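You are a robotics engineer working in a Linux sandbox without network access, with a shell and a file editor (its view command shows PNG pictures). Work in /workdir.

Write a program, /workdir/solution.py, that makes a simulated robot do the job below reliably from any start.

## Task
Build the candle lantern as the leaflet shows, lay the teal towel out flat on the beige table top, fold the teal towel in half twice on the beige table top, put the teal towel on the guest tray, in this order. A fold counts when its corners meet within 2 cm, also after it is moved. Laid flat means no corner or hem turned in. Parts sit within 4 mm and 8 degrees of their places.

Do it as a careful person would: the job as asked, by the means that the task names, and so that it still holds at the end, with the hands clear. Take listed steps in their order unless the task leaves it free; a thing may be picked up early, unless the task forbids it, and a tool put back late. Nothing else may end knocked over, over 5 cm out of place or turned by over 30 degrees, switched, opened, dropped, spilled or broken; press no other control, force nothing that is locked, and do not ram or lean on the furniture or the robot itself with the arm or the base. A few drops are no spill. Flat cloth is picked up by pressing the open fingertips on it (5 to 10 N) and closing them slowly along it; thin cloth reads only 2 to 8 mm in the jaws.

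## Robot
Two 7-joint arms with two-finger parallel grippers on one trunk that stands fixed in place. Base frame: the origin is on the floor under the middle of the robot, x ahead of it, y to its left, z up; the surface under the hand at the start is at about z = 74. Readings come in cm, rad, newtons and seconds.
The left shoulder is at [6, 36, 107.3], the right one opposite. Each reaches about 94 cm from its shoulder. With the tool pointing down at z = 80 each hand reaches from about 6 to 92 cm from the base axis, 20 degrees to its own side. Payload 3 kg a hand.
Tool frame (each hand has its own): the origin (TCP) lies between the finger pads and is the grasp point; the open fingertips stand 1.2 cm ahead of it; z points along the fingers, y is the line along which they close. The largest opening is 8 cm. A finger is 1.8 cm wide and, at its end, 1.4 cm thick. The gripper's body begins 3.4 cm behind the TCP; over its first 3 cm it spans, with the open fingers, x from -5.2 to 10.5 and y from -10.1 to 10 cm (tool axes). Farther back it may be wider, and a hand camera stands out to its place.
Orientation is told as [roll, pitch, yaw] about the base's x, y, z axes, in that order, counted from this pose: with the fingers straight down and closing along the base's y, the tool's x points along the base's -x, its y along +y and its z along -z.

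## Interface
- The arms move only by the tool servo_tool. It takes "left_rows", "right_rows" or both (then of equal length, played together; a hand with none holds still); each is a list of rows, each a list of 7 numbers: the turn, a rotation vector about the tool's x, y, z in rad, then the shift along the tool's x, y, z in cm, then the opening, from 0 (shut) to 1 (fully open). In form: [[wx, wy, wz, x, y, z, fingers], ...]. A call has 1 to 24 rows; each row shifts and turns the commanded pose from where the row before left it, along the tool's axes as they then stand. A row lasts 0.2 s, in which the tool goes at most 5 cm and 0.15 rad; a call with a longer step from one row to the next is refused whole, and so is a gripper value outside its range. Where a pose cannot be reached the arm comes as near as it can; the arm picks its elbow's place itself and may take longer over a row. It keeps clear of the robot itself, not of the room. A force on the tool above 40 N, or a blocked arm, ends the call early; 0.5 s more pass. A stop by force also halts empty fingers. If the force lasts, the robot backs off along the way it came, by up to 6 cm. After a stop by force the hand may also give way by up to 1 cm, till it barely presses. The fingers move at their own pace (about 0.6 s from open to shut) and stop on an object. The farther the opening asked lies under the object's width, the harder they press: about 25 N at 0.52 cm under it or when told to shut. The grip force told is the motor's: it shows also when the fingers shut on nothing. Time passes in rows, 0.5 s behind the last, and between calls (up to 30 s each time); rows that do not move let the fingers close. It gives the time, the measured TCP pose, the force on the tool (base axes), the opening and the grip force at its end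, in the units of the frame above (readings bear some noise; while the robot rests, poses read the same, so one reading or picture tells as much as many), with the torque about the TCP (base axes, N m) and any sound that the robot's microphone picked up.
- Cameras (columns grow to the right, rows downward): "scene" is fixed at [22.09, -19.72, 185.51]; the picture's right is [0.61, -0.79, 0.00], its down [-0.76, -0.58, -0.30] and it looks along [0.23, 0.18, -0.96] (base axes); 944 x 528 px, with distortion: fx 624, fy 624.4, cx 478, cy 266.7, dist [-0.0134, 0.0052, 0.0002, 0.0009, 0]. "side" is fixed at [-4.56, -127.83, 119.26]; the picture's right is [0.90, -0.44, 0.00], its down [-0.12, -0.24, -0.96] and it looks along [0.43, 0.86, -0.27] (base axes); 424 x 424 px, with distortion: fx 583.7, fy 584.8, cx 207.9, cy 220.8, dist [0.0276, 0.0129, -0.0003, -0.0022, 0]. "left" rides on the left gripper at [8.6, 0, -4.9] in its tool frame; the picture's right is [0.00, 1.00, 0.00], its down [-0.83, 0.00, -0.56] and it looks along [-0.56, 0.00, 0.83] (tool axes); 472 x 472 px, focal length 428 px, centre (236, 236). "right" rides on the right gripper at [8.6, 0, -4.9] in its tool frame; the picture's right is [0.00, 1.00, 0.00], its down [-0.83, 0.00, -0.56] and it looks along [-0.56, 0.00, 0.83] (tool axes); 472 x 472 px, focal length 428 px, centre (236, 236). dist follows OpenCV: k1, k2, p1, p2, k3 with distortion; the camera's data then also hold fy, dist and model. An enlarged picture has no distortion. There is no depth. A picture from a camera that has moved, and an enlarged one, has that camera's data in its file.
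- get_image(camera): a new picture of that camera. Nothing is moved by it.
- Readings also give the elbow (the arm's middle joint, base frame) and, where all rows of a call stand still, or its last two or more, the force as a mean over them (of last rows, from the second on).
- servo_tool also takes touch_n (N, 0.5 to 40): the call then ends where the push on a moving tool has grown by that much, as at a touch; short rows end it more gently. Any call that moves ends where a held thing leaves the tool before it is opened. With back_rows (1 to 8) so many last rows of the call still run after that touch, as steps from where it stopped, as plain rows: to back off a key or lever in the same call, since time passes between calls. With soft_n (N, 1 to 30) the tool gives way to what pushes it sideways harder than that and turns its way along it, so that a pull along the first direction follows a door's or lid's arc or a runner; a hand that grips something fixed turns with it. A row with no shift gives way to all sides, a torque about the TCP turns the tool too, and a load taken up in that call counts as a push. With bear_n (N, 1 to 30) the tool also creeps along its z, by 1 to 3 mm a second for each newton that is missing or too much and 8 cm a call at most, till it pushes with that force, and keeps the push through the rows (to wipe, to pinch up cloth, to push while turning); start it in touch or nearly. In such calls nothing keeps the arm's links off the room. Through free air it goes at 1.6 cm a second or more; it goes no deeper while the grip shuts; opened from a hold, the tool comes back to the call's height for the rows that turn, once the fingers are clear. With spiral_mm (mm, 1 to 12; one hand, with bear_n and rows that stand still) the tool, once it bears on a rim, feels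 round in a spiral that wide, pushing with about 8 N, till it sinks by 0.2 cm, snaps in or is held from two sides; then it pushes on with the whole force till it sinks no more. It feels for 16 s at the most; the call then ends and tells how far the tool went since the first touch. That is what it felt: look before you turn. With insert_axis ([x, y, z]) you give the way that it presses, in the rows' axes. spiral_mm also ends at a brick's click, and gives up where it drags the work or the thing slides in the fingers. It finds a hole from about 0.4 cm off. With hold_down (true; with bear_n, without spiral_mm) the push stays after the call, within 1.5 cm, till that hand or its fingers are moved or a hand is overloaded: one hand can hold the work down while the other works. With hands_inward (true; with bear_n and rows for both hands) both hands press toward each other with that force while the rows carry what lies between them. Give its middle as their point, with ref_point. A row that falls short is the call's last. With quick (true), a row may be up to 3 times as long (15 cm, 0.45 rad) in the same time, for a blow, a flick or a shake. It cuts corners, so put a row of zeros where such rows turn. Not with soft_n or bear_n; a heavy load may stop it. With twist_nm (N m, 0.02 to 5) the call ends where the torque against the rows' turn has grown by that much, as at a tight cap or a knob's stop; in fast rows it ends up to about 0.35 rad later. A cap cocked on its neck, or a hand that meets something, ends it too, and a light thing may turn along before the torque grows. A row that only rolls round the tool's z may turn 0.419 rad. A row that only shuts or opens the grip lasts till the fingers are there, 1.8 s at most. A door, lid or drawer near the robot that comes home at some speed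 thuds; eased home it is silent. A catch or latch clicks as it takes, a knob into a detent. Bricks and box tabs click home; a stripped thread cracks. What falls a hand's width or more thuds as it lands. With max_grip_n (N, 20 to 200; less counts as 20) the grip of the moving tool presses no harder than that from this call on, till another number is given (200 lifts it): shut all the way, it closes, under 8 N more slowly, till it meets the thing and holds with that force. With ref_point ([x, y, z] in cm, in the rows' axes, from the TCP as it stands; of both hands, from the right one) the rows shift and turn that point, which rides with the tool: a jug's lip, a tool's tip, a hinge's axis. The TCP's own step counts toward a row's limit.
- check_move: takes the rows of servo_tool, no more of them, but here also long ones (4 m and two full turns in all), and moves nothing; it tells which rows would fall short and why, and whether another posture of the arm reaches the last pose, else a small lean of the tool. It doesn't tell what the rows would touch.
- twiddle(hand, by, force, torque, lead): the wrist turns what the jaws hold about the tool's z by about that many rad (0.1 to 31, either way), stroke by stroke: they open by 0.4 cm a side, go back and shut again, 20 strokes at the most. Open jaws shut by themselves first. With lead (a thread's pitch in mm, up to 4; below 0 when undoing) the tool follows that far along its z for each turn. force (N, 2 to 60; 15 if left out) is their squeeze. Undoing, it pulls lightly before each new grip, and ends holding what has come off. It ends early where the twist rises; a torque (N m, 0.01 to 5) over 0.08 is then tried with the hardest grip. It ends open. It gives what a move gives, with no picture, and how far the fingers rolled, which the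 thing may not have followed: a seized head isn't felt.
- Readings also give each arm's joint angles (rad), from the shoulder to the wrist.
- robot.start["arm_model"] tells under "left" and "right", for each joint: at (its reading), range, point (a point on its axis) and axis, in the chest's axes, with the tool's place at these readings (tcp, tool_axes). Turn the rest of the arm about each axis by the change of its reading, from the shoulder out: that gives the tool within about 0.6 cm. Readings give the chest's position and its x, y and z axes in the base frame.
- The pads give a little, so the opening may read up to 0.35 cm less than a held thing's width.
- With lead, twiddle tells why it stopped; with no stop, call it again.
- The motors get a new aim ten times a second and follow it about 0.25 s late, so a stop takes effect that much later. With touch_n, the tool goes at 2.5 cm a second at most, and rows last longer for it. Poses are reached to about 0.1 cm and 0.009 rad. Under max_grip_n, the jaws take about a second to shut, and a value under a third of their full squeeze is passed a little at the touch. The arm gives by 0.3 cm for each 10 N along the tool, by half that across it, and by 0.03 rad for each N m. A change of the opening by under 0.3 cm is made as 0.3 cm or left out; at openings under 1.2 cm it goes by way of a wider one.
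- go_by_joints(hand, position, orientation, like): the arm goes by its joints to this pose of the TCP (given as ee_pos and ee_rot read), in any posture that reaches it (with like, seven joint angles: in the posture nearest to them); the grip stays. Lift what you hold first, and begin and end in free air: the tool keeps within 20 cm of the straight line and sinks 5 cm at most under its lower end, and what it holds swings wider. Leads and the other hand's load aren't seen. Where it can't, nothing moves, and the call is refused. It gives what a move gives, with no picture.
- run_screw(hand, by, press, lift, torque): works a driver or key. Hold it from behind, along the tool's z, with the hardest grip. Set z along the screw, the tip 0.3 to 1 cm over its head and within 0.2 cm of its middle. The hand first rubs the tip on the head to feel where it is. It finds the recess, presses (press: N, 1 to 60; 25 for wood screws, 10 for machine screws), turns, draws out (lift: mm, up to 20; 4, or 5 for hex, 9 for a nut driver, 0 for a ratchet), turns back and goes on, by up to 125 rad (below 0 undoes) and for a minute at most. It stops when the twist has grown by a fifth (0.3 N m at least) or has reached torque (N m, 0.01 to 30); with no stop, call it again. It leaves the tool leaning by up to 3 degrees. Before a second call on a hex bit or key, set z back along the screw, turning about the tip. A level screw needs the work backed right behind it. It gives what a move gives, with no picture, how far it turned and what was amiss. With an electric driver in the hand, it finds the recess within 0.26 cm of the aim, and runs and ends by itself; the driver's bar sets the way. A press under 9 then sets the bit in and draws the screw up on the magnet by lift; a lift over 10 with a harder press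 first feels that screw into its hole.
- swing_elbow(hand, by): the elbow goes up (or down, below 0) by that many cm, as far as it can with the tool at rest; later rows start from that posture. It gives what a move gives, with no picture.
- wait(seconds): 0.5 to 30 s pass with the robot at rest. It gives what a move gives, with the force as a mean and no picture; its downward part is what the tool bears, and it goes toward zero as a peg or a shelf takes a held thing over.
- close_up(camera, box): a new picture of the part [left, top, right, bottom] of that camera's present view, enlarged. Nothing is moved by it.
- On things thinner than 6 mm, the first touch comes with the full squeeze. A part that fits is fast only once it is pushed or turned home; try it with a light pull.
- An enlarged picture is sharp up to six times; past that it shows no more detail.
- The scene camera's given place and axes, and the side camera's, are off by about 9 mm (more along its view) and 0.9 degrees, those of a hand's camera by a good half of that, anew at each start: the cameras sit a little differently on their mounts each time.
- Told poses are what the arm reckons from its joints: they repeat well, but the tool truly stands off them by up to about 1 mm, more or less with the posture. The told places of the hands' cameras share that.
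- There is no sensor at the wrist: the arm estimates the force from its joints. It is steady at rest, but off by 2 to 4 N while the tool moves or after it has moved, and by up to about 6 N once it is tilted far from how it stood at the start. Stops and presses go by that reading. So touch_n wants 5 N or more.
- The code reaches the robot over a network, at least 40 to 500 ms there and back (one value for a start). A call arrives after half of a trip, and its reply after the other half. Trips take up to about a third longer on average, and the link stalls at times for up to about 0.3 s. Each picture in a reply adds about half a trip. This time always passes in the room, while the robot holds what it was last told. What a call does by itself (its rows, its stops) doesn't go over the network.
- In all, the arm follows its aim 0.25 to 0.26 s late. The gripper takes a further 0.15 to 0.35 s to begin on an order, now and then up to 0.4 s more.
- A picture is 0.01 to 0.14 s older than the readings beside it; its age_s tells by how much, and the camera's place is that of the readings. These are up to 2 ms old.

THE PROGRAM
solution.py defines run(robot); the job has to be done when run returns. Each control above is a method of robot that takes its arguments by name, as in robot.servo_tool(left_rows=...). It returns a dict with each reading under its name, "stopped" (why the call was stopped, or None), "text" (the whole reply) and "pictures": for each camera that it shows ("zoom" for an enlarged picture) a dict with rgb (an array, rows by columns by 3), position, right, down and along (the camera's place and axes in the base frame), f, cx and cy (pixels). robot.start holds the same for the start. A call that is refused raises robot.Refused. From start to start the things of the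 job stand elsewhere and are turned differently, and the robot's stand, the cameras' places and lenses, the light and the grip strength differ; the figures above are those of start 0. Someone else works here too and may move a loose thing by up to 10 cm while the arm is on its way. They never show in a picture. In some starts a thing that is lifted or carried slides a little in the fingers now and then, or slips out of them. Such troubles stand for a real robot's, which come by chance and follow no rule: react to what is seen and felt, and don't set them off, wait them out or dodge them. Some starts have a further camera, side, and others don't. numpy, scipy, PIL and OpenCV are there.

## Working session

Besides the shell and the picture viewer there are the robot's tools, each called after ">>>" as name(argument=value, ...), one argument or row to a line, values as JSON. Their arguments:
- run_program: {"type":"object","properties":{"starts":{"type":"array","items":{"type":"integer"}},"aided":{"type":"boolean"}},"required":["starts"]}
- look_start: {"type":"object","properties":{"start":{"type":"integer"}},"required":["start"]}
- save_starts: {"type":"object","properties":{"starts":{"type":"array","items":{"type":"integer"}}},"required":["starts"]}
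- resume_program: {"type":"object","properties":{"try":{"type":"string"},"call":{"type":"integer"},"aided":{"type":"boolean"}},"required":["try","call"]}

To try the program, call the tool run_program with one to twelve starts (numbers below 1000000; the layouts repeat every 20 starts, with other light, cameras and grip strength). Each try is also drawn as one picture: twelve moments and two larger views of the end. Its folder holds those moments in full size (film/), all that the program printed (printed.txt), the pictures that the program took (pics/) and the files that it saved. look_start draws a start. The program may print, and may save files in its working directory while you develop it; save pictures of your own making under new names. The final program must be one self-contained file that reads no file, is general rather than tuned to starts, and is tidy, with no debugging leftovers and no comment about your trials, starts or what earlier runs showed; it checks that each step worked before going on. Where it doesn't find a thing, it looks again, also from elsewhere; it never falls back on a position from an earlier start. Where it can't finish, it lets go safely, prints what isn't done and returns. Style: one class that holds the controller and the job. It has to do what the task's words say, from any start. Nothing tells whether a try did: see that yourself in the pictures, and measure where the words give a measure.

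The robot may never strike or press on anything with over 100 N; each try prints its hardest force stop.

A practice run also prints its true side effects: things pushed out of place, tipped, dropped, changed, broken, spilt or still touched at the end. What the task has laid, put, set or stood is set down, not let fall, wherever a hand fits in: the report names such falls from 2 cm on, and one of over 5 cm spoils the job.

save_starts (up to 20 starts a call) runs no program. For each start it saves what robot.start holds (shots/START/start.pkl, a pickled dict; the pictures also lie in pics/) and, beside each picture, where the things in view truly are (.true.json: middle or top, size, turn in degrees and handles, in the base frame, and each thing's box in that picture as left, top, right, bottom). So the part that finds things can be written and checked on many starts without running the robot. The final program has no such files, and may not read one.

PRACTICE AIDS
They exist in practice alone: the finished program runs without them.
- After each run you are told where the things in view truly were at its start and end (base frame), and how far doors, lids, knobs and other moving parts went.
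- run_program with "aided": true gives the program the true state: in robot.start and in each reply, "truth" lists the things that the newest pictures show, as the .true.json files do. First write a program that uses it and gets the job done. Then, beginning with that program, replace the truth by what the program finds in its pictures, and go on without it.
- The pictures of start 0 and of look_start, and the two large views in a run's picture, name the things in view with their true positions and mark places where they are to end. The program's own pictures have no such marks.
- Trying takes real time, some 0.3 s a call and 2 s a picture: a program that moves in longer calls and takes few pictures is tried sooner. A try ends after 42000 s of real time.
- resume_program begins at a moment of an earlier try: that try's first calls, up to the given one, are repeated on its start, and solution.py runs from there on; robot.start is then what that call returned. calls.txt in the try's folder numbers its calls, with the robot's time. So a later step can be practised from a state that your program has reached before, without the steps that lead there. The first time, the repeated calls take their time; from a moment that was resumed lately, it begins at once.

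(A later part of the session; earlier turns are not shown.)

```bash
cd /workdir && sed -n 1,520p src/main.py
```

```text
"""Builds the candle lantern, lays the teal towel flat, folds it twice and puts it on the guest tray.

Lengths are in cm and angles in rad, in the robot's base frame. Things are found with the two hand
cameras. A step that goes wrong raises RuntimeError; the job then looks again and repeats the step.
"""
import itertools
import math
from types import SimpleNamespace as Record

import cv2
import numpy as np
from scipy import ndimage
from scipy.optimize import least_squares
from scipy.spatial.transform import Rotation

HANDS = ("left", "right")
SIDE = {"left": 1, "right": -1}
OTHER = {"left": "right", "right": "left"}
OPEN = 8.0
TABLE = 74.0
CELL = 0.2                                      # grid of the maps of the table
GRID_X, GRID_Y = np.arange(14, 104, CELL), np.arange(-76, 76, CELL)

# In the leaflet's order. Heights count from the part's foot, but seat and lip (the highest thing
# that the foot must pass on its way in) count from the table.
PARTS = {
    "cup": Record(radii=(2.9, 2.65), height=2.2, grip=2.3, seat=0.6, lip=1.6),
    "candle": Record(radii=(1.85,), height=5.2, grip=4.2, seat=1.0, lip=2.8),
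    "chimney": Record(radii=(2.6, 2.37), height=8.4, grip=6.6, seat=0.95, lip=6.5),
}
POCKET = Record(radii=(2.975,), height=1.55)
TRAY = Record(length=35.0, width=22.0, height=2.2, floor=0.6, pocket=13.5, bay=-3.5, bay_size=(26.5, 20.6))
LEAFLET = Record(width=42.0, height=26.5, depth=19.3, lean=0.49)
TOWEL = Record(length=44.6, width=29.5, thick=0.55)
TUNE = Record(psi=-0.35, near=0.9, far=0.3, margin=4.6, end=3.0, apex=11.6, roll=0.0)


def vec(*values):
    return np.array(values, float)


def unit(v):
    return v / (np.linalg.norm(v) + 1e-9)


def across(v):
    return vec(-v[1], v[0])


def heading(v):
    return math.atan2(v[1], v[0])


def wrap(angle):
    return (angle + math.pi) % (2 * math.pi) - math.pi


def above(xy, height):
    return vec(xy[0], xy[1], TABLE + height)


def attitude(yaw=0.0, pitch=0.0, roll=0.0):
    """The tool's axes, as columns, for an orientation as the robot tells it."""
    return Rotation.from_euler("xyz", [roll, pitch, yaw]).as_matrix() @ np.diag([-1.0, 1.0, -1.0])


def tilted(axes, way, angle):
    """The axes turned so that the wrist leans by that angle toward a level direction."""
    return Rotation.from_rotvec(angle * vec(*across(way), 0)).as_matrix() @ axes


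def on_tips(point, axes, opening=None):
    """The pose that has the middle of the fingertips at a point."""
    return point - 1.2 * axes[:, 2], axes, opening


def yaw_of(axes):
    return wrap(heading(axes[:, 1]) - math.pi / 2)


def lattice(*ranges):
    return np.stack(np.meshgrid(*ranges, indexing="ij"), -1).reshape(-1, len(ranges))


def largest(mask):
    labels, count = ndimage.label(mask)
    return labels == 1 + np.argmax(np.bincount(labels.ravel())[1:]) if count else mask


def cells(mask):
    return np.argwhere(mask) * CELL + (GRID_X[0], GRID_Y[0])


def rectangle(points):
    """The smallest rectangle round the points: its middle, length, width and long axis."""
    middle, (length, width), angle = cv2.minAreaRect(points.astype(np.float32))
    axis = vec(math.cos(math.radians(angle)), math.sin(math.radians(angle)))
    if length < width:
        length, width, axis = width, length, across(axis)
    return Record(middle=vec(*middle), length=length + CELL, width=width + CELL, axis=axis)


# Points on the gripper's body, camera and wrist, in tool axes.
HULL = np.vstack([
    lattice(np.linspace(-5.2, 4, 5), np.linspace(-10.2, 10.2, 9), [-3.4, -7, -11]),
    lattice(np.linspace(6, 11, 3), [-3.5, 0, 3.5], [-3.4, -7, -11]),
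    lattice([-7, 0, 7], [-7, 0, 7], [-16, -22, -28]),
])


class Job:
    def __init__(self, robot):
        self.robot = robot
        self.state = {}
        self.pose = {}
        self.opening = dict.fromkeys(HANDS, OPEN)
        self.mount = {hand: np.zeros(6) for hand in HANDS}    # how far each camera sits off its told place
        self.wood = {}                                        # the table's colour in each camera
        self.places = {}                                      # where the foot of each lantern part is
        self.last_seen = {}
        self.held = dict.fromkeys(HANDS)
        self.tray = self.pocket = self.leaflet = self.heap = None
        self.near = self.wall = None                          # the table's near and left edges
        self.note(robot.start)

    # ------------------------------------------------------------------ moving

    def note(self, reply):
        self.state.update(reply)
        for hand in HANDS:
            roll, pitch, yaw = self.state[hand + "_ee_rot"]
            self.pose[hand] = (vec(*self.state[hand + "_ee_pos"]), attitude(yaw, pitch, roll))

    def at(self, hand):
        return self.pose[hand][0]

    def gap(self, hand):
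        return self.state[hand + "_finger_gap"]

    def play(self, steps, **options):
        """Plays each hand's list of (position, axes, opening), a row each; returns why it stopped."""
        count = len(next(iter(steps.values())))
        before = dict(self.pose)
        for first in range(0, count, 24):
            rows = {}
            for hand, poses in steps.items():
                rows[hand + "_rows"] = []
                for position, axes, opening in poses[first:first + 24]:
                    old_position, old_axes = before[hand]
                    turn = Rotation.from_matrix(old_axes.T @ axes).as_rotvec()
                    shift = old_axes.T @ (position - old_position)
                    rows[hand + "_rows"].append([*turn.tolist(), *shift.tolist(), float(opening / OPEN)])
                    before[hand], self.opening[hand] = (position, axes), opening
            reply = self.robot.servo_tool(**rows, **options)
            self.note(reply)
            if reply["stopped"]:
                return reply["stopped"]
        return None

    def move(self, paths, speed=4.6, **options):
        """Takes each hand through its waypoints (position, axes, opening); what is left out stays.

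        speed is in cm a row. With touch_n it returns whether the hand touched something.
        """
        if "left" in paths and self.wall and self.state["left_elbow"][1] > self.wall - 11:
            self.raise_elbow()
        keys = [{hand: (*self.pose[hand], self.opening[hand]) for hand in paths}]
        for index in range(max(map(len, paths.values()))):
            key = {}
            for hand, path in paths.items():
                given = path[index] if index < len(path) else ()
                key[hand] = tuple(old if new is None else new
                                  for old, new in itertools.zip_longest(keys[-1][hand], given))
            keys.append(key)
        spans = [max(max(np.linalg.norm(b[hand][0] - a[hand][0]) / speed,
                         Rotation.from_matrix(a[hand][1].T @ b[hand][1]).magnitude() / 0.14, 1e-3)
                     for hand in paths) for a, b in zip(keys, keys[1:])]
        marks = np.r_[0, np.cumsum(spans)]
        weights = np.ones(math.ceil(marks[-1] + 1))
        weights[[0, -1]] = 0.5
        steps = {hand: [] for hand in paths}
        for mark in np.cumsum(weights) / weights.sum() * marks[-1]:
            index = int(np.clip(np.searchsorted(marks, mark) - 1, 0, len(spans) - 1))
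            share = (mark - marks[index]) / spans[index]
            for hand in paths:
                (start, axes, _), (end, end_axes, opening) = keys[index][hand], keys[index + 1][hand]
                turn = Rotation.from_rotvec(Rotation.from_matrix(axes.T @ end_axes).as_rotvec() * share)
                steps[hand].append((start + (end - start) * share, axes @ turn.as_matrix(), opening))
        stopped = self.play(steps, **options)
        if stopped and "as was asked" not in stopped:
            raise RuntimeError(stopped)
        return bool(stopped)

    def raise_elbow(self):
        """Brings the left elbow back over its shoulder, away from the wall."""
        try:
            self.note(self.robot.swing_elbow(hand="left", by=15))
        except self.robot.Refused:
            pass

    def rise(self, hands, by, speed=3.0):
        self.move({hand: [(self.at(hand) + (0, 0, by),)] for hand in hands}, speed)

    def travel(self, goals, height=20.0):
        """Takes each hand to its (position, axes, opening), going up before it goes across."""
        self.move({hand: [(above(self.at(hand), max(self.at(hand)[2] - TABLE, min(height, goal[0][2] - TABLE))),), goal]
                   for hand, goal in goals.items()})

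    def fingers(self, hands, openings, **options):
        return self.play({hand: [(*self.pose[hand], opening) for opening in openings] for hand in hands}, **options)

    def park(self, hand):
        """Lifts a hand out of the way and gives its arm a plain posture, the elbow over the shoulder."""
        home = vec(58, min(self.wall - 15, 42) if hand == "left" else -38, TABLE + 44)
        if np.linalg.norm(self.at(hand) - home) > 2:
            self.travel({hand: (home, attitude(), OPEN)})
        if abs(self.state[hand + "_joint angles"][2]) > 0.3:
            swing = -SIDE[hand] * heading(home[:2] - (6, 36 * SIDE[hand]))
            try:
                self.note(self.robot.go_by_joints(hand=hand, position=home.tolist(), orientation=[0, 0, 0],
                                                  like=[swing, -0.1, 0, 2.1, 0, 1.1, swing]))
            except self.robot.Refused:
                pass

    @staticmethod
    def strain(hand, position, axes):
        """How far a pose lies outside what the arm reaches with ease; 0 inside."""
        shoulder, forward = vec(6, 36 * SIDE[hand], 107.3), axes[:, 2]
        arm = position - 20.7 * forward - shoulder
        reach = np.linalg.norm(arm - 8.8 * unit(arm - (arm @ forward) * forward))
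        roll = wrap(SIDE[hand] * (yaw_of(axes) - heading(arm)) + 0.8)
        return max(0, 23 - reach, reach - 70.5, -SIDE[hand] * position[1] - 23) + 10 * max(0, abs(roll) - 2.6)

    def room(self, position, axes, ignore=None):
        """The least distance between the gripper's body at a pose and the things round it."""
        points = position + HULL @ axes.T
        xy, height = points[:, :2], points[:, 2] - TABLE
        gaps = [height + 0.5, self.wall - points[:, 1],
                np.maximum(np.linalg.norm(xy - self.pocket[:2], axis=1) - 4, height - 10)]
        for name, foot in self.places.items():
            if name != ignore:
                gaps.append(np.maximum(np.linalg.norm(xy - foot[:2], axis=1) - PARTS[name].radii[0] - 0.7,
                                       points[:, 2] - foot[2] - PARTS[name].height + 0.7))
        along, side = np.abs((xy - self.tray.middle) @ np.c_[self.tray.axis, across(self.tray.axis)]).T
        gaps.append(np.max([along - TRAY.length / 2, side - TRAY.width / 2, height - TRAY.height + 0.7], 0))
        depth, side = ((xy - self.leaflet.foot) @ np.c_[self.leaflet.back, across(self.leaflet.back)]).T
        gaps.append(np.max([np.abs(side) - LEAFLET.width / 2, depth - LEAFLET.depth, height - LEAFLET.height,
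                            height * math.sin(LEAFLET.lean) - depth * math.cos(LEAFLET.lean)], 0))
        return np.min(gaps)

    def stance(self, hand, position, yaws, pitches=(0, 0.15, -0.15, 0.3, 0.45), ignore=None):
        """The best axes for working at a position; yaws maps each allowed yaw to what it costs."""
        choices = []
        for (yaw, cost), pitch in itertools.product(yaws.items(), pitches):
            axes = attitude(yaw, pitch)
            cost += 2 * abs(pitch) + 2 * self.strain(hand, position, axes)
            cost += 2 * max(0, 2 - self.room(position, axes, ignore))
            choices.append(Record(cost=cost, axes=axes, yaw=yaw, pitch=pitch))
        return min(choices, key=lambda choice: choice.cost)

    @staticmethod
    def viewpoint(target, height, pitch, yaw=0.0):
        """The open hand's pose from which its camera, so high over a point, has that point in the middle."""
        axes = attitude(yaw, pitch)
        sight = axes @ (-0.561, 0, 0.828)
        return target + sight * height / sight[2] - axes @ (8.6, 0, -4.9), axes, OPEN

    def overlook(self, hand, spot, height, pitch):
        """A viewpoint over a spot on the table; a lower and more slanting one where the arm needs it."""
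        poses = [self.viewpoint(above(spot, 0), height - 20 * less, pitch - less) for less in np.arange(0, 0.55, 0.1)]
        for position, _, _ in poses:
            position[1] = SIDE[hand] * max(SIDE[hand] * position[1], -14)
        return min(poses, key=lambda pose: self.strain(hand, pose[0] + (2, 0, 1), pose[1]))

    # ------------------------------------------------------------------ seeing

    def look(self, hand):
        """A picture with its colour gradients, its colours relative to the wood, and where no finger is."""
        picture = self.robot.get_image(camera=hand)["pictures"][hand]
        rgb = picture["rgb"].astype(np.float32)
        red, green, blue = cv2.split(np.log(cv2.GaussianBlur(rgb, (0, 0), 0.9) + 8))
        tint = np.dstack([red - green, blue - green, green])
        if hand not in self.wood:
            self.wood[hand] = np.median(tint[(tint[..., 0] > 0.05) & (tint[..., 1] < -0.2)
                                             & (green >= np.median(green))], 0)
        smooth = np.log(cv2.GaussianBlur(rgb, (0, 0), 1.2) + 20)
        free = np.ones(green.shape, np.float32)
        slot = int(max(0, 18 * self.gap(hand) - 25))
        free[355:, :236 - slot] = free[355:, 236 + slot:] = 0
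        return Record(hand=hand, picture=picture, tint=tint - self.wood[hand], free=free,
                      slopes=[cv2.Sobel(smooth, -1, dx, 1 - dx, scale=0.125) for dx in (1, 0)])

    def in_camera(self, view, points, mount=None):
        """Points of the base frame in the camera's own axes."""
        mount = self.mount[view.hand] if mount is None else mount
        axes = np.array([view.picture[name] for name in ("right", "down", "along")], float)
        origin = view.picture["position"] + mount[:3] @ axes
        return (points - origin) @ (Rotation.from_rotvec(mount[3:]).as_matrix() @ axes).T

    def pixels(self, view, points):
        local = self.in_camera(view, points)
        centre = view.picture["cx"], view.picture["cy"]
        return (view.picture["f"] * local[..., :2] / np.maximum(local[..., 2:], 1) + centre).astype(np.float32)

    def chart(self, view, height):
        """A view as a map of the level plane at that height: three layers of colour, and where it saw."""
        pixels = self.pixels(view, lattice(GRID_X, GRID_Y, [TABLE + height])).reshape(len(GRID_X), -1, 2)
        seen = cv2.remap(view.free, pixels, None, cv2.INTER_LINEAR) > 0.99
        return *cv2.split(cv2.remap(view.tint, pixels, None, cv2.INTER_LINEAR)), seen

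    def ring_scores(self, view, radii, centres, angles):
        """How clearly the view shows level circles of these radii round each centre, from 0 to 1."""
        spokes = np.c_[np.cos(angles), np.sin(angles), 0 * angles]
        ring = np.vstack([radius * spokes for radius in radii])
        tangents = np.cross((0, 0, 0.02), ring)
        scores = []
        for batch in np.array_split(centres, 1 + len(centres) // 5000):
            pixels = self.pixels(view, batch[:, None] + ring)
            way = self.pixels(view, batch[:, None] + ring + tangents) - pixels
            way /= np.linalg.norm(way, axis=-1, keepdims=True) + 1e-9
            slope_u, slope_v = (cv2.remap(slope, pixels, None, cv2.INTER_LINEAR) for slope in view.slopes)
            edge = np.maximum(0, np.linalg.norm(slope_u * way[..., 1:] - slope_v * way[..., :1], axis=-1)
                              - np.linalg.norm(slope_u * way[..., :1] + slope_v * way[..., 1:], axis=-1))
            scores.append((edge / (edge + 0.025)).mean(1))
        return np.concatenate(scores)

    def fit_ring(self, view, radii, guess, span, depth=0.0, angles=np.linspace(0, 2 * math.pi, 48, endpoint=False)):
        """The centre of the best ring within span of a guess (and depth of its height), and its score."""
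        step = 0.1
        for _ in range(3):
            centres = guess + lattice(*(np.arange(-round(s / step), round(s / step) + 1) * step
                                        for s in (span, span, depth)))
            scores = self.ring_scores(view, radii, centres, angles)
            guess, span, depth, step = centres[scores.argmax()], step, min(depth, step), step / 3
        return guess, scores.max()

    def calibrate(self, hand, radii, centre, views):
        """Finds how the camera sits on its mount from views of one ring at a known height."""
        sightings = []
        for view in views:
            seen, score = self.fit_ring(view, radii, centre, 1.8, 1.0)
            if score > 0.4:
                sightings.append((view, self.in_camera(view, seen)))

        def misfit(unknowns):
            parts = [unknowns[:3] / 0.35, unknowns[3:6] / 0.006]
            for view, seen in sightings:
                local = self.in_camera(view, vec(*unknowns[6:], centre[2]), unknowns[:6])
                parts.append((local[:2] - seen[:2] * local[2] / seen[2]) / (0.01 + 0.001 * seen[2]))
                parts.append([(local[2] - seen[2]) / (0.05 + 0.0006 * seen[2] ** 2)])
            return np.concatenate(parts)

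        if len(sightings) < 3:
            return False
        fit = least_squares(misfit, np.r_[np.zeros(6), centre[:2]], x_scale=[1, 1, 1, 0.02, 0.02, 0.02, 1, 1])
        if np.abs(fit.fun).max() > 5:
            return False
        self.mount[hand] = fit.x[:6]
        return True

    def views_from(self, hand, poses):
        for pose in poses:
            self.travel({hand: pose})
            yield self.look(hand)

    def find_tray(self):
        """Finds the dark tray and the pocket at its far end; returns the view that showed them."""
        spots = [(55, -40), (50, -50), (62, -30), (48, -25), (66, -48)]
        if self.tray:
            spots.insert(0, self.tray.middle)
        for view in self.views_from("right", [self.overlook("right", spot, 55, 0.3) for spot in spots]):
            red, blue, light, seen = self.chart(view, TRAY.height)
            dark = ndimage.binary_closing(seen & (red + blue > 0.13) & (red > 0) & (light < -0.35), iterations=2)
            dark = largest(ndimage.binary_opening(ndimage.binary_fill_holes(dark), iterations=3))
            if not dark.any():
                continue
            tray = rectangle(cells(dark))
            if abs(tray.length - TRAY.length) < 2.5 and abs(tray.width - TRAY.width) < 2.5:
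                tray.axis *= np.sign(tray.axis[0])
                self.tray = tray
                self.pocket = above(tray.middle + TRAY.pocket * tray.axis, POCKET.height)
                return view
        raise RuntimeError("the tray was not found")

    def find_edges(self, views):
        """Finds the table's near and left edges, where the wood gives way to grey."""
        greys = []
        for view in views:
            red, blue, _, seen = self.chart(view, 0)
            greys.append(np.ma.masked_array(blue - red, ~seen))
        grey = np.ma.mean(np.ma.stack(greys), 0)

        def edge(band, axis, places, outward):
            profile = np.where(band.count(axis) > 25, np.ma.median(band, axis).filled(0), np.nan)
            shown = ~np.isnan(profile)
            wood = largest(ndimage.binary_closing(shown & (np.nan_to_num(profile) < 0.09), iterations=3))
            return outward * np.max(outward * places[wood])

        self.near = edge(grey[:, GRID_Y > self.tray.middle[1] + 15], 1, GRID_X, -1)
        self.wall = edge(grey[(GRID_X > self.near + 2) & (GRID_X < self.near + 32)], 0, GRID_Y, 1)

    def find_leaflet(self, views, least):
        """Finds the foot of the standing leaflet: a line with wood before it and paper behind it."""
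        votes = 0
        for view in views:
            red, blue, _, seen = self.chart(view, 0)
            paper = (blue - red > 0.3) & (red + blue / 2 > -0.12)
            votes = votes + seen * (1.0 * paper - (np.abs(blue - red) < 0.12))
        votes = np.sign(votes).astype(np.float32)[::2, ::2]
        offsets = lattice(*[np.arange(-65, 66) * 2 * CELL] * 2)
        best = (0, None, None)
        for angle in np.radians(np.arange(-30, 31, 1.5)):
            back = vec(math.cos(angle), math.sin(angle))
            depth, side = offsets @ back, np.abs(offsets @ across(back)) - LEAFLET.width / 2
            inside = (depth > 0) & (depth < 2) & (side < 0)
            kernel = (2.0 * inside - ((np.abs(depth) < 2) & (side < 3))).reshape(131, 131)
            scores = cv2.filter2D(votes, -1, kernel / np.abs(kernel).sum(), borderType=cv2.BORDER_CONSTANT)
            row, column = np.unravel_index(scores.argmax(), scores.shape)
            if scores.max() > best[0]:
                best = scores.max(), vec(GRID_X[2 * row], GRID_Y[2 * column]), back
        if best[0] > least:
            self.leaflet = Record(foot=best[1], back=best[2])

    def find_parts(self, names, views):
        """Finds standing parts by their rims, which agree between the views only at the right height."""
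        ground = lattice(np.arange(self.near + 1, self.near + 58, 0.3), np.arange(-62, self.wall, 0.3))
        shape = (len(np.unique(ground[:, 0])), -1)
        angles = np.linspace(0, 2 * math.pi, 20, endpoint=False)
        depth, side = ((ground - self.leaflet.foot) @ np.c_[self.leaflet.back, across(self.leaflet.back)]).T
        barred = (np.linalg.norm(ground - self.pocket[:2], axis=1) < 5) | ((depth > -1) & (np.abs(side) < LEAFLET.width / 2))
        found = {}
        for name in names:
            part = PARTS[name]
            centres = np.c_[ground, np.full(len(ground), TABLE + part.height)]
            total, count = np.zeros(len(ground)), np.zeros(len(ground))
            for view in views:
                inner = ndimage.minimum_filter(view.free, 41, mode="constant")
                column, row = np.clip(self.pixels(view, centres), 0, len(inner) - 1).astype(int).T
                seen = inner[row, column] > 0
                if seen.any():
                    scores = np.zeros(len(ground))
                    scores[seen] = self.ring_scores(view, part.radii[:1], centres[seen], angles)
                    total += seen * np.log(ndimage.maximum_filter(scores.reshape(shape), 3).ravel() + 0.02)
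                    count += seen
            scores = np.exp((total + math.log(0.4)) / (count + 1))
            scores[(count < 2) | barred] = 0
            for other, foot in {**self.places, **found}.items():
                if other in found or other not in names:
                    scores[np.linalg.norm(ground - foot[:2], axis=1) < 4] = 0
            if scores.max() > 0.5:
                found[name] = above(ground[scores.argmax()], 0)
        self.places.update(found)
        return found

    def part_views(self):
        """Views of the left part of the table, where the lantern's parts are laid out."""
        left = min(self.wall - 22, 43)
        spots = [(20, left - 14), (20, left), (32, left - 3), (32, left - 17)]
        return list(self.views_from("left", [self.overlook("left", (self.near + x, y), 52, 0.45) for x, y in spots]))

    def survey(self):
        """Finds the tray, the table's edges, the leaflet and the parts, and calibrates both cameras."""
        self.travel({"left": self.viewpoint(above((46, 28), 0), 56, 0.5)})
        far_view = self.find_tray()
        self.find_edges([self.look("left")])
        views = self.part_views()
        self.find_edges(views)
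        for shift, least in ((0, 0.6), (8, 0.55), (-8, 0.45)):
            spot = self.near + 34 + shift, self.tray.middle[1] + 26
            views += self.views_from("right", [self.overlook("right", spot, 52, 0.3)])
            self.find_leaflet(views, least)
            if self.leaflet:
                break
        else:
            raise RuntimeError("the leaflet was not found")
        self.find_parts(list(PARTS), views[:4])
        for _ in range(3):
            poses = [self.viewpoint(self.pocket, *stance)
                     for stance in ((19, 0.4, 0), (10, 0, 0), (13, 0, 1.3), (18, 0, 0.2), (13, 0, -1.5))]
            poses = [pose for pose in poses if self.strain("right", *pose[:2]) < 1]
            if self.calibrate("right", POCKET.radii, self.pocket, [far_view, *self.views_from("right", poses)]):
                break
            far_view = self.find_tray()
        else:
            raise RuntimeError("the tray's pocket was not found")
        self.find_tray()
        self.park("right")
        for name in sorted(self.places, key=lambda name: np.linalg.norm(self.places[name][:2] - (55, 25))):
            rim = self.places[name] + (0, 0, PARTS[name].height)
            poses = [self.viewpoint(rim, 20, *stance) for stance in ((0.2, -1.0), (0.2, 0), (0.2, 1.0), (0, 0.5))]
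            poses = [pose for pose in poses if self.strain("left", *pose[:2]) < 1 and self.room(*pose[:2]) > 2]
            if len(poses) > 2 and self.calibrate("left", PARTS[name].radii, rim, list(self.views_from("left", poses[:3]))):
                break

    def find_towel(self, view, height=0.4):
        """The towel's outline in a view: its points, area and rectangle, and its tips, sharpest first."""
        red, blue, _, seen = self.chart(view, height)
        mask = ndimage.binary_opening(seen & (red + blue / 2 < -0.15) & (red < -0.2))
        mask = largest(ndimage.binary_fill_holes(ndimage.binary_closing(mask, iterations=2)))
        points = cells(mask)
        if len(points) * CELL ** 2 < 15:
            return None
        disc = cv2.getStructuringElement(cv2.MORPH_ELLIPSE, (25, 25)).astype(np.float32)
        angles = 360 * cv2.filter2D((mask | ~seen).astype(np.float32), -1, disc / disc.sum())
        rim = mask & ~ndimage.binary_erosion(mask) & (angles < 155)
        tips = []
        for angle, point in sorted(zip(angles[rim], cells(rim)), key=lambda pair: pair[0]):
            if all(np.linalg.norm(point - tip.point) > 2.6 for tip in tips):
                inward = unit(points[np.linalg.norm(points - point, axis=1) < 4.5].mean(0) - point)
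                tips.append(Record(point=point, inward=inward, angle=float(angle)))
        return Record(points=points, area=len(points) * CELL ** 2, tips=tips, box=rectangle(points),
                      whole=not (ndimage.binary_dilation(mask, iterations=3) & ~seen).any())

    # ------------------------------------------------------------------ the lantern

    def sight_ring(self, hand, radii, guess, axes):
        """Hovers over a ring and measures its centre, always from the same place in the tool's axes."""
        for _ in range(3):
            self.travel({hand: (guess - axes @ (2.5, 0, 13), axes)})
            view = self.look(hand)
```

```bash
cd /workdir && sed -n 520,1071p src/main.py
```

```text
            view = self.look(hand)
            centre, score = self.fit_ring(view, radii, guess, 2.0)
            if score < 0.45:
                return None, view
            if np.linalg.norm(centre - guess) < 0.8:
                break
            guess = centre
        return centre, view

    def foot_offset(self, view, name):
        """How far along the tool's x a held part's foot stands, by the arc that faces the camera."""
        part, (position, axes) = PARTS[name], self.pose[view.hand]
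        angles = heading(axes[:, 0]) + np.linspace(-1.15, 1.15, 48)
        foot, score = self.fit_ring(view, part.radii[:1], position - (0, 0, part.grip), 0.9, angles=angles)
        return (foot - position)[:2] @ axes[:2, 0] if score > 0.4 else None

    def search(self, name):
        """Looks for a part that is not where it was: round that place, then all over the table."""
        sweeps = [("left", [(self.near + x, self.wall - y) for x in (10, 24, 36) for y in (22, 38)]),
                  ("right", [(self.near + x, self.tray.middle[1] + y) for y in (44, 22, 2) for x in (10, 24, 36)])]
        if name in self.last_seen:
            spot = self.last_seen.pop(name)[:2]
            spot[1] = min(spot[1], self.wall - 20)
            sweeps.insert(0, ("left" if spot[1] > 5 else "right", spot + [(0, -6), (0, 5), (9, 0)]))
        for hand, spots in sweeps:
            self.park(OTHER[hand])
            poses = [self.overlook(hand, (max(x, 40), y), 50, 0.45 if x > 36 else 0.7) for x, y in spots]
            if self.find_parts([name], list(self.views_from(hand, poses))):
                return
        raise RuntimeError(f"the {name} was not found standing")

    def part_stance(self, hand, name, foot, pitches):
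        yaws = {yaw: 0.4 * abs(yaw) for yaw in np.arange(-1.8, 1.81, 0.2)}
        return self.stance(hand, foot + (0, 0, PARTS[name].grip), yaws, pitches, ignore=name)

    def pick(self, hand, name):
        """Takes a part by its sides and lifts it gently. It looks twice on the way down."""
        part, foot = PARTS[name], self.places[name]
        stance = self.part_stance(hand, name, foot, (0, 0.15, 0.3, 0.45, -0.15) if hand == "left" else (0,))
        self.opening[hand] = OPEN
        rim, _ = self.sight_ring(hand, part.radii, foot + (0, 0, part.height), stance.axes)
        if rim is not None:
            self.move({hand: [(rim + (0, 0, 6),), (rim + (0, 0, 3),)]}, 3)
            nearer, score = self.fit_ring(self.look(hand), part.radii, rim, 1.0)
        if rim is None or score < 0.4 or np.linalg.norm(nearer - rim) > 0.6:
            self.last_seen[name] = self.places.pop(name)
            raise RuntimeError(f"the {name} is no longer where it was")
        self.places[name] = foot = rim - (0, 0, part.height)
        grip = foot + (0, 0, part.grip)
        if self.move({hand: [(grip,)]}, 0.5, touch_n=9) and self.at(hand)[2] > grip[2] + 0.4:
            raise RuntimeError(f"the fingers met something on the way down to the {name}")
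        self.fingers([hand], [0])
        if not -0.6 < self.gap(hand) - 2 * part.radii[0] < 0.3:
            raise RuntimeError(f"the fingers missed the {name}")
        self.held[hand] = name
        expected = (foot - self.at(hand))[:2] @ self.pose[hand][1][:2, 0]
        seen = self.foot_offset(self.look(hand), name) if hand == "right" else None
        self.rise([hand], 8, 1.0)
        del self.places[name]
        return Record(pitch=stance.pitch, bias=seen - expected if seen is not None and abs(seen - expected) < 0.35 else 0)

    def free_spot(self, hands):
        """A place on the table, away from the other things, that these hands reach."""
        def freedom(xy):
            gaps = [np.linalg.norm(xy - foot[:2]) - 9 for foot in self.places.values()]
            gaps.append(np.linalg.norm(self.heap - xy, axis=1).min() - 5)
            gaps += [4 - 2 * self.strain(hand, above(xy, height), attitude()) for hand in hands for height in (3, 20)]
            return min(gaps) - 0.02 * np.linalg.norm(xy - self.at(hands[0])[:2]) - 0.2 * max(0, xy[1] - 14)

        spots = lattice(self.near + np.arange(7, 29, 2), np.arange(self.tray.middle[1] + 20, self.wall - 14, 2))
        return above(max(spots, key=freedom), 0)

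    def set_down(self, hand, foot, pitch=0.0):
        name = self.held[hand]
        grip = foot + (0, 0, PARTS[name].grip)
        axes = self.part_stance(hand, name, foot, (pitch,)).axes
        self.travel({hand: (grip + (0, 0, 9), axes)})
        self.move({hand: [(grip + (0, 0, 1.5),)]}, 3)
        self.move({hand: [(grip - (0, 0, 0.6),)]}, 0.3, touch_n=6)
        self.fingers([hand], [OPEN])
        self.held[hand], self.places[name] = None, foot
        self.rise([hand], 12)

    def insert(self, name, bias):
        """Lowers the held part into its seat, lets go once it is home, and checks how it stands."""
        part, cup = PARTS[name], PARTS["cup"]
        radii, height = (POCKET.radii, POCKET.height) if name == "cup" else (cup.radii, cup.seat + cup.height)
        axes = attitude()
        self.travel({"right": (above(self.pocket[:2] - 14 * self.tray.axis + (0, 15), part.grip + 9), axes)})
        for _ in range(4):
            target, view = self.sight_ring("right", radii, above(self.pocket, height), axes)
            if target is None:
                raise RuntimeError(f"the seat of the {name} is no longer where it was")
            self.pocket = above(target, POCKET.height)
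            offset = self.foot_offset(view, name)
            if offset is None or abs(offset - bias) > 0.7:
                raise RuntimeError(f"the {name} has slid in the fingers")
            home = above(target - (offset - bias) * axes[:, 0], part.seat + part.grip)
            self.move({"right": [(above(home, part.lip + part.grip + 3),), (above(home, part.lip + part.grip + 1),)]}, 2.5)
            self.move({"right": [(home - (0, 0, 0.5),)]}, 0.4, touch_n=6)
            if 0.35 < self.at("right")[2] - home[2] < 2.3:
                self.fingers(["right"], [0, 0], bear_n=8, spiral_mm=3)
            if abs(self.at("right")[2] - home[2]) < 0.35:
                break
            self.rise(["right"], part.lip + 1, 1.5)
        else:
            raise RuntimeError(f"the {name} does not go into its seat")
        self.fingers(["right"], [OPEN])
        self.held["right"], self.places[name] = None, above(target, part.seat)
        self.move({"right": [(above(self.at("right"), part.seat + part.height + 3),)]}, 2)
        if not self.seated(name):
            raise RuntimeError(f"the {name} does not stand in its seat")
        del self.places[name]

    def seated(self, name):
        part = PARTS[name]
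        rim, _ = self.sight_ring("right", part.radii, above(self.pocket, part.seat + part.height), attitude())
        return rim is not None and np.linalg.norm((rim - self.pocket)[:2]) < 0.55

    def build_lantern(self):
        self.survey()
        self.heap = self.look_at_towel().points[::20]
        for name in PARTS:
            for _ in range(6):
                try:
                    if name not in self.places:
                        self.search(name)
                    if self.strain("right", self.places[name] + (3, 3, 20), attitude()) > 0:
                        self.park("right")
                        pitch = self.pick("left", name).pitch
                        self.set_down("left", self.free_spot(HANDS), pitch)
                    self.park("left")
                    self.insert(name, self.pick("right", name).bias)
                    break
                except RuntimeError as trouble:
                    print(f"Setback: {trouble}")
                    self.let_go()
                    self.park("left")
                    self.find_tray()
            else:
                raise RuntimeError(f"the {name} could not be put in its place")

    # ------------------------------------------------------------------ handling cloth

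    @property
    def bench(self):
        """The free stretch of table between the tray, the leaflet and the robot."""
        right = self.tray.middle[1] + (np.abs(self.tray.axis) @ (TRAY.width, TRAY.length)) / 2
        ends = [self.leaflet.foot + side * LEAFLET.width / 2 * across(self.leaflet.back) for side in (-1, 1)]
        return Record(near=max(self.near + 2, 29.5), far=min(end[0] for end in ends), middle=max(0, right + 29.5))

    def look_at_towel(self, spot=None, height=58):
        """Looks for the towel with the right hand, moving on till it sees all of it."""
        self.park("left")
        middle = vec(self.bench.near + 14.5, self.bench.middle)
        spots = [middle if spot is None else spot, middle + (8, -25), middle + (8, 15), self.tray.middle]
        towel = None
        for _ in range(4):
            self.travel({"right": self.overlook("right", spots.pop(0) + (0.11 * height, 0), height, 0.4)})
            towel = self.find_towel(self.look("right")) or towel
            if towel and towel.whole:
                break
            if towel:
                spots.insert(0, towel.box.middle)
                height = 60
        if not towel:
            raise RuntimeError("the towel was not found")
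        return towel

    def pinch(self, grips, opening, layers=1, start=5.3, outward=None):
        """Presses the open fingertips on the cloth and closes them slowly along it; grips maps each hand
        to a spot and its axes. Returns the hands that came up empty.

        With outward, the spot is that of the inner fingertip, which stays there while the outer one,
        set lower, comes from beyond the hem and so takes all the layers.
        """
        def pose(hand, gap, height):
            spot, axes = grips[hand]
            point = above(spot, height)
            if outward is not None:
                axes = tilted(axes, outward, min(0.25, 0.3 * layers / gap))
                point += axes[:, 1] * np.sign(axes[:2, 1] @ outward) * gap / 2
            return on_tips(point, axes, gap)

        self.move({hand: [pose(hand, opening, start + 3), pose(hand, opening, start)] for hand in grips}, 3)
        if any(np.linalg.norm(self.at(hand) - pose(hand, opening, start)[0]) > 1 for hand in grips):
            raise RuntimeError("the towel lies out of reach")
        resting = np.mean([self.state[hand + "_wrist_force"][2] for hand in grips])
        self.move({hand: [pose(hand, opening, 0.3 * layers + (0.1 if outward is None else -0.2))] for hand in grips},
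                  0.5, touch_n=8)
        gaps = [opening] * 2 + list(np.arange(opening, 0.7 + 0.45 * layers, -0.36))
        while gaps:
            steps = {}
            for hand in grips:
                height = self.at(hand)[2] - pose(hand, gaps[0], 0)[0][2]
                steps[hand] = [pose(hand, gap, height) for gap in gaps] + [(*pose(hand, gaps[-1] - 0.4, height)[:2], 0)] * 2
            if not self.play(steps, bear_n=10 + float(np.clip(resting - 0.5, -1.5, 2.5))):
                break
            gaps = [gap for gap in gaps[1:] if gap < max(map(self.gap, grips)) - 0.1]
        else:
            self.fingers(grips, [0, 0])
        for hand in grips:
            self.held[hand] = "towel"
        goals = {hand: [(self.at(hand) + (0, 0, 2.0),)] for hand in grips}
        try:
            self.move(goals, 1.5)
        except RuntimeError:
            self.move(goals, 1.5)
        missed = [hand for hand in grips if self.gap(hand) < 0.15]
        for hand in missed:
            self.held[hand] = None
        return missed

    def check_hold(self, hands, least=0.1):
        if any(self.gap(hand) < least for hand in hands):
            raise RuntimeError("the towel slipped out of the fingers")

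    def release(self, hands, opening=4.0, still=None):
        """Opens the fingers slowly; with still, the finger that lies that way stays where it is."""
        steps = {}
        for hand in hands:
            position, axes = self.pose[hand]
            shift = 0 if still is None else -axes[:, 1] * np.sign(axes[:2, 1] @ still) / 2
            steps[hand] = [(position + shift * (gap - self.gap(hand)), axes, gap)
                           for gap in np.linspace(self.gap(hand) + 0.8, opening, 7)]
            self.held[hand] = None
        self.play(steps)

    def turn_out(self, way, opening, axes):
        """Lets go of a hem that has curled back, and sweeps it over with the trailing fingers."""
        self.release(HANDS, opening, way)
        self.move({hand: [(self.at(hand) + (*(ahead * way), up), axes[hand]) for ahead, up in ((3, 0.3), (6.5, 2.5), (6.5, 10))]
                   for hand in HANDS}, 2)

    # ------------------------------------------------------------------ laying the towel flat

    def tip_grip(self, hand, tip, closing, inset=3.2, turn=0.0):
        """Where and how to pinch a tip, the fingers closing about along the given direction."""
        xy = tip.point + inset * tip.inward
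        yaws = {}
        for flip, (skew, cost) in itertools.product((-1, 1), ((0, 0), (-0.4, 1), (0.4, 1), (-0.8, 2), (0.8, 2), (1.57, 3))):
            yaw = wrap(heading(closing) + flip * math.pi / 2 + skew)
            later = SIDE[hand] * wrap(yaw + turn)
            yaws[yaw] = cost + 0.5 * abs(later + 0.6) + 3 * max(0, later - 1.4, -2.2 - later)
        stance = self.stance(hand, above(xy, 1.6), yaws)
        stance.xy = xy
        return stance

    def take_tip(self, hand, tip, crosswise=False):
        """Pinches a tip of the towel after a closer look; returns the way the cloth ran from it."""
        for attempt in range(4):
            grip = self.tip_grip(hand, tip, across(tip.inward) if crosswise else tip.inward)
            self.travel({hand: (above(tip.point + 2 * tip.inward, 16), grip.axes, OPEN)})
            towel = self.find_towel(self.look(hand))
            tips = [seen for seen in (towel.tips if towel else []) if np.linalg.norm(seen.point - tip.point) < 4 + attempt]
            if not tips:
                break
            tip = min(tips, key=lambda seen: np.linalg.norm(seen.point - tip.point) + seen.angle / 30)
            grip = self.tip_grip(hand, tip, across(tip.inward) if crosswise else tip.inward, 3.2 + 0.6 * attempt)
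            if not self.pinch({hand: (grip.xy, grip.axes)}, 6.0 if attempt or crosswise else 5.0):
                return wrap(heading(tip.inward) - grip.yaw)
            crosswise = not crosswise
        raise RuntimeError("a tip of the towel could not be pinched")

    def stretch(self, span, yaws):
        """Lifts the towel with both hands and draws it taut; returns how far apart the hands are."""
        bench = self.bench
        x = max(bench.near + 22, 53)
        self.move({hand: [(above(self.at(hand), max(12, self.at(hand)[2] - TABLE)),),
                          (above((x, bench.middle + SIDE[hand] * span / 2), 34), attitude(yaws[hand]))]
                   for hand in HANDS})
        for _ in range(3):
            self.check_hold(HANDS)
            self.move({hand: [(above((x, bench.middle + SIDE[hand] * 27), 34),)] for hand in HANDS}, 0.5, touch_n=5)
< truncated lines 275-284 >
...f.bench
        end = bench.near + 4
        run = min(33, bench.far - 0.5 - end)

        def path(hand, points):
            y = bench.middle + SIDE[hand] * (span - 1.2) / 2
            axes = self.stance(hand, above((end, y), 2.4), {yaws[hand]: 0}).axes
            return [(above((end + back, y), height), axes) for back, height in points]

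        self.move({hand: path(hand, [(run, length + 1.2)]) for hand in HANDS}, 3)
        self.note(self.robot.wait(seconds=1.5))
        self.check_hold(HANDS)
        curve = [(run - 3, length + 0.3), (run - 11, length - 2.5), (0.4 * run, 0.6 * length), (3, 4.6), (0, 2.4)]
        self.move({hand: path(hand, curve) for hand in HANDS}, 4.8)

    def spread_by_diagonal(self, towel):
        """Hangs the towel by a tip and takes the tip that hangs lowest, till both are opposite corners."""
        bench = self.bench
        x, y = max(bench.near + 16, 47), bench.middle

        def hand_for(tip):
            return "left" if tip.point[1] > y + 4 else "right"

        if not towel.tips:
            raise RuntimeError("the towel shows no tip to take")
        tip = min(towel.tips, key=lambda tip: tip.angle / 25 + self.tip_grip(hand_for(tip), tip, tip.inward).cost)
        hand = hand_for(tip)
        self.park(OTHER[hand])
        runs = {hand: self.take_tip(hand, tip)}
        self.rise([hand], 6)
        for _ in range(4):
            free, side = OTHER[hand], SIDE[hand]
            if self.held[free]:
                self.move({hand: [(self.at(hand) + (0, 0, 6),)], free: [(self.at(free) + (0, side * 6, -8),)]}, 3)
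                self.release([free], 5.0)
                self.move({free: [(self.at(free) + (0, -side * 8, 6),)]})
                self.park(free)
            self.move({hand: [(above((x, y - side * 8), 58), attitude(0, -0.9))]})
            self.note(self.robot.wait(seconds=0.5))
            self.move({hand: [(above((x, y + side * 6), 40), attitude(0, -0.6)), (above((x, y + side * 27), 22), attitude())],
                       free: [(), self.viewpoint(above((x, y - side * 6), 0), 40, 0.3)]})
            self.check_hold([hand])
            tail = self.find_towel(self.look(free))
            if not tail or not tail.tips:
                raise RuntimeError("the towel's hanging end was not found")
            runs[free] = self.take_tip(free, min(tail.tips, key=lambda tip: side * tip.point[1]), crosswise=True)
            yaws = {key: float(np.clip(wrap(-SIDE[key] * math.pi / 2 - runs[key]), -1.5, 1.5)) for key in HANDS}
            span = self.stretch(np.linalg.norm(self.at("left") - self.at("right")), yaws)
            if span > 44:
                break
            hand = free
        self.spread(span, yaws, 26.0)
        self.release(HANDS)
        self.rise(HANDS, 8)

    def long_edge(self, towel):
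        """The long edge that runs from the farthest corner, with a grip for each end; or None. Where the
        towel lies double, that corner belongs to the upper layer."""
        corner = max((tip for tip in towel.tips if tip.angle < 135), key=lambda tip: tip.point[0], default=None)
        choices = []
        for other in towel.tips if corner else ():
            tips = dict(zip(HANDS, sorted((corner, other), key=lambda tip: -tip.point[1])))
            edge = tips["left"].point - tips["right"].point
            misfit = np.linalg.norm(edge) - TOWEL.length
            if edge[1] > 25 and -7 < misfit < 2.5:
                turn = math.pi / 2 - heading(edge)
                grips = {hand: self.tip_grip(hand, tips[hand], across(edge), turn=turn) for hand in HANDS}
                cost = abs(misfit) + max(0, other.angle - 108) / 15 - 0.15 * other.point[0]
                choices.append(Record(cost=cost, tips=tips, grips=grips, turn=turn))
        return min(choices, key=lambda choice: choice.cost, default=None)

    def spread_by_edge(self, edge):
        grips = {hand: (grip.xy, grip.axes) for hand, grip in edge.grips.items()}
        self.travel({hand: (above(xy, 20), axes, 5.0) for hand, (xy, axes) in grips.items()})
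        missed = HANDS
        for extra in (0, 0.9, 1.8):
            missed = self.pinch({hand: (grips[hand][0] + extra * edge.tips[hand].inward, grips[hand][1])
                                 for hand in missed}, 5.0 + extra / 2, start=3.3)
            if not missed:
                break
        else:
            raise RuntimeError("a corner of the towel could not be pinched")
        yaws = {hand: wrap(grip.yaw + edge.turn) for hand, grip in edge.grips.items()}
        self.spread(self.stretch(min(np.linalg.norm(self.at("left") - self.at("right")), 36), yaws), yaws, 26.5)
        self.turn_out(vec(-1, 0), 6.0, {hand: tilted(self.pose[hand][1], vec(1, 0), 0.12) for hand in HANDS})

    def lies_flat(self, towel):
        """Whether the outline is that of the whole towel, with four square corners, all on the table."""
        box = towel.box
        corners = [box.middle + a * box.length / 2 * box.axis + b * box.width / 2 * across(box.axis)
                   for a in (-1, 1) for b in (-1, 1)]
        square = all(any(tip.angle < 124 and np.linalg.norm(tip.point - corner) < 2.2 for tip in towel.tips)
                     for corner in corners)
        return (square and towel.area > 0.965 * TOWEL.length * TOWEL.width and abs(box.axis[1]) > 0.85
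                and towel.points[:, 0].min() > self.near - 0.6)

    def flatten(self):
        """Spreads the towel till it lies flat; returns its outline."""
        lifts, area = 0, 0
        for _ in range(14):
            try:
                towel = self.look_at_towel()
                if self.lies_flat(towel):
                    return towel
                gaining = lifts == 0 or towel.area > min(area + 100, 900)
                edge = self.long_edge(towel) if gaining and lifts < 5 else None
                lifts, area = lifts + 1 if edge else 0, towel.area
                if edge:
                    self.spread_by_edge(edge)
                else:
                    self.spread_by_diagonal(towel)
            except RuntimeError as trouble:
                print(f"Setback: {trouble}")
                self.let_go()
        raise RuntimeError("the towel could not be laid flat")

    # ------------------------------------------------------------------ folding the towel

    @staticmethod
    def leftward(towel):
        """The axis of the towel's rectangle that points most to the left."""
        axis = max((towel.box.axis, across(towel.box.axis)), key=lambda axis: abs(axis[1]))
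        return axis * np.sign(axis[1])

    @staticmethod
    def crossing(towel, axis, along):
        """The two ends of a cut across the towel, so far along an axis from its middle; the right one first."""
        lengthwise, crosswise = ((towel.points - towel.box.middle) @ np.c_[axis, across(axis)]).T
        cut = crosswise[np.abs(lengthwise - along) < 1]
        if not len(cut):
            raise RuntimeError("the towel's outline has a gap")
        return towel.box.middle + along * axis + np.outer(np.percentile(cut, (0.5, 99.5)), across(axis))

    def check_fold(self, towel, length, width):
        if not (-2 < towel.box.length - length < 3 and -1.5 < towel.box.width - width < 3
                and towel.area > 0.85 * towel.box.length * towel.box.width):
            raise RuntimeError(f"the folded towel measures {towel.box.length:.1f} by {towel.box.width:.1f} cm")

    def first_fold(self, towel):
        """Lifts the towel by its short midline, so that it hangs double, and lays it down to the right.

        The next fold will push the inner layer out by its own thickness. To share that between both
        pairs of corners, the wrists lean apart here, which sets the upper layer a little nearer.
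        """
        outward, reach = -across(self.leftward(towel)), TOWEL.width / 2 - 3.2
        x, y = max(self.near + 16.5, 42.5), -5
        spots = {hand: self.crossing(towel, outward, SIDE[hand] * reach).mean(0) + 0.3 * across(outward) for hand in HANDS}
        lean = max((0.05, 0.15, 0.25), key=lambda pitch: pitch - self.strain("left", above(spots["left"] + (1, -3), 2), attitude(0, pitch)))
        pitches, rolls = {"left": lean, "right": lean - 0.35}, {"left": TUNE.far, "right": -TUNE.near}
        grips = {hand: (spots[hand], attitude(heading(outward) + TUNE.psi, pitches[hand])) for hand in HANDS}

        def paths(points):
            return {hand: [(above((x + SIDE[hand] * reach, y + back), height),
                            tilted(attitude(TUNE.psi, pitches[hand]), vec(0, 1), np.clip(rolls[hand], -most, most)))
                           for back, height, most in points] for hand in HANDS}

        self.travel({hand: (above(xy, 18) + (0, 6 * SIDE[hand], 0), axes, 6.0) for hand, (xy, axes) in grips.items()})
        if self.pinch(grips, 6.0, start=2.0):
            raise RuntimeError("the towel's midline could not be pinched")
        self.move(paths([(5, 12, 0), (7, 25, 0.5), (26, 24, 1.2)]), 3)
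        self.note(self.robot.wait(seconds=1.5))
        self.check_hold(HANDS)
        self.move(paths([(23, 22.5, 1.2), (15, 19.7, 1.2), (10, 13.3, 1.0), (5, 7.5, 0.7), (2, 4.6, 0.35), (0, 3, 0.2)]), 4.8)
        self.release(HANDS)
        self.rise(HANDS, 8)
        half = self.look_at_towel(vec(x + 2, y + 10), 50)
        self.check_fold(half, TOWEL.width, TOWEL.length / 2)
        return half

    def second_fold(self, half):
        """Takes both layers at the far edge and turns them over, kept taut, onto the near edge."""
        axis = self.leftward(half)
        edge = np.array([self.crossing(half, axis, along)[0] for along in np.linspace(-5, 8, 6)])
        axis = unit(vec(np.polyfit(edge[:, 1], edge[:, 0], 1)[0], 1))
        outward, grips, hems = -across(axis), {}, {}
        for hand in HANDS:
            along = (half.box.middle - edge.mean(0)) @ axis + SIDE[hand] * (half.box.width / 2 - 3.2)
            spot = edge.mean(0) + along * axis
            grips[hand] = spot - TUNE.margin * outward, attitude(heading(outward) - SIDE[hand] * math.pi / 2, -0.25)
            hems[hand] = spot - TOWEL.width * outward
        self.travel({hand: (above(xy, 16), axes, TUNE.margin + 0.8) for hand, (xy, axes) in grips.items()})
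        self.pinch(grips, TUNE.margin + 0.8, 2, 2.8, outward)
        self.check_hold(HANDS, 0.45)
        first, last = TOWEL.width - TUNE.margin + 0.4, TUNE.end + TUNE.margin - 4.6
        arc = [(last + (first - last) * (1 + math.cos(angle)) / 2, 1.2 + (TUNE.apex - 1.2) * math.sin(angle), angle / math.pi)
               for angle in np.linspace(0.4, 2.8, 8)] + [(last, 2.8 + 1.3 * TUNE.roll, 1)]
        self.move({hand: [on_tips(above(hems[hand] + ahead * outward, height), tilted(grips[hand][1], -outward, share * TUNE.roll))
                          for ahead, height, share in arc] for hand in HANDS}, 2.8)
        self.check_hold(HANDS, 0.3)
        self.turn_out(-outward, 5.5, {hand: grips[hand][1] for hand in HANDS})
        packet = self.look_at_towel((hems["left"] + hems["right"]) / 2 + 7 * outward, 42)
        self.check_fold(packet, TOWEL.length / 2, TOWEL.width / 2)
        return packet

    def put_on_tray(self, packet):
        """Takes the folded towel by its last fold and draws it, fold first, over the rim into the tray."""
        axis, side = self.leftward(packet), across(self.tray.axis)
        outward, yaw = -across(axis), heading(axis)
        spot = self.crossing(packet, axis, 0.3)[0] - 5.5 * outward
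        self.travel({"right": (above(spot, 16), attitude(yaw), 6.3)})
        self.pinch({"right": (spot, attitude(yaw))}, 6.3, 4, 4.0, outward)
        self.check_hold(["right"], 0.7)
        start, square = self.at("right")[:2], heading(self.tray.axis)
        bay = self.tray.middle + TRAY.bay * self.tray.axis
        turn = [(start + (4, -3), 5, yaw - 0.4, 0.1), (start + (5, -9), 5, yaw - 1, 0.2), (start + (4, -15), 5.5, square, 0.25)]
        enter = [(bay + back * side, height, square, lean)
                 for back, height, lean in ((21, 6, 0.3), (17, 8.5, 0.5), (3, 8.5, 0.5), (-1.5, 7.5, 0.5), (-2.4, 5, 0))]
        self.move({"right": [(above(xy, height), tilted(attitude(yaw), across(vec(math.cos(yaw), math.sin(yaw))), lean))
                             for xy, height, yaw, lean in turn + enter]}, 1.8)
        self.check_hold(["right"], 0.5)
        self.move({"right": [(above(self.at("right"), 3.4),)]}, 0.5, touch_n=6)
        self.release(["right"], 6.5, side)
        self.rise(["right"], 8, 2)
        packet = self.look_at_towel(bay, 42)
        self.check_fold(packet, TOWEL.length / 2, TOWEL.width / 2)
        if np.any(np.abs((packet.points - bay) @ np.c_[self.tray.axis, side]).max(0) > vec(*TRAY.bay_size) / 2 + 1.5):
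            raise RuntimeError("the towel does not lie within the tray")

    def serve_towel(self):
        for _ in range(4):
            towel = self.flatten()
            try:
                self.put_on_tray(self.second_fold(self.first_fold(towel)))
                return
            except RuntimeError as trouble:
                print(f"Setback: {trouble}")
                self.let_go()
        raise RuntimeError("the towel could not be folded and laid on the tray")

    # ------------------------------------------------------------------ the job

    def let_go(self):
        """Sets down whatever the hands still hold and lifts them clear."""
        for hand in HANDS:
            if self.gap(hand) < 0.1:
                if self.held[hand] in PARTS:
                    self.last_seen[self.held[hand]] = self.at(hand)
                self.held[hand] = None
            if self.held[hand] in PARTS:
                self.set_down(hand, self.free_spot([hand]), math.asin(self.pose[hand][1][2, 0]))
        holding = [hand for hand in HANDS if self.held[hand]]
        if holding:
            bench = self.bench
            spots = {hand: (bench.near + 10, bench.middle + SIDE[hand] * 14) for hand in holding}
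            self.travel({hand: (above(xy, 20), attitude()) for hand, xy in spots.items()})
            self.move({hand: [(above(xy, 4),)] for hand, xy in spots.items()}, 0.5, touch_n=8)
            self.release(holding)
        for hand in HANDS:
            if self.at(hand)[2] < TABLE + 16:
                if 0.1 < self.gap(hand) < OPEN - 0.5:
                    self.fingers([hand], [min(OPEN, self.gap(hand) + 3)])
                self.rise([hand], 10)

    def run(self):
        steps = [("the lantern", self.build_lantern), ("the towel", self.serve_towel)]
        while steps:
            try:
                steps[0][1]()
                steps.pop(0)
            except (RuntimeError, self.robot.Refused) as trouble:
                print(f"Not done: {' and '.join(name for name, _ in steps)} ({trouble}).")
                self.let_go()
                return
        self.park("right")
        print("Done: the lantern is built and the folded towel lies on the tray.")


def run(robot):
    Job(robot).run()
```

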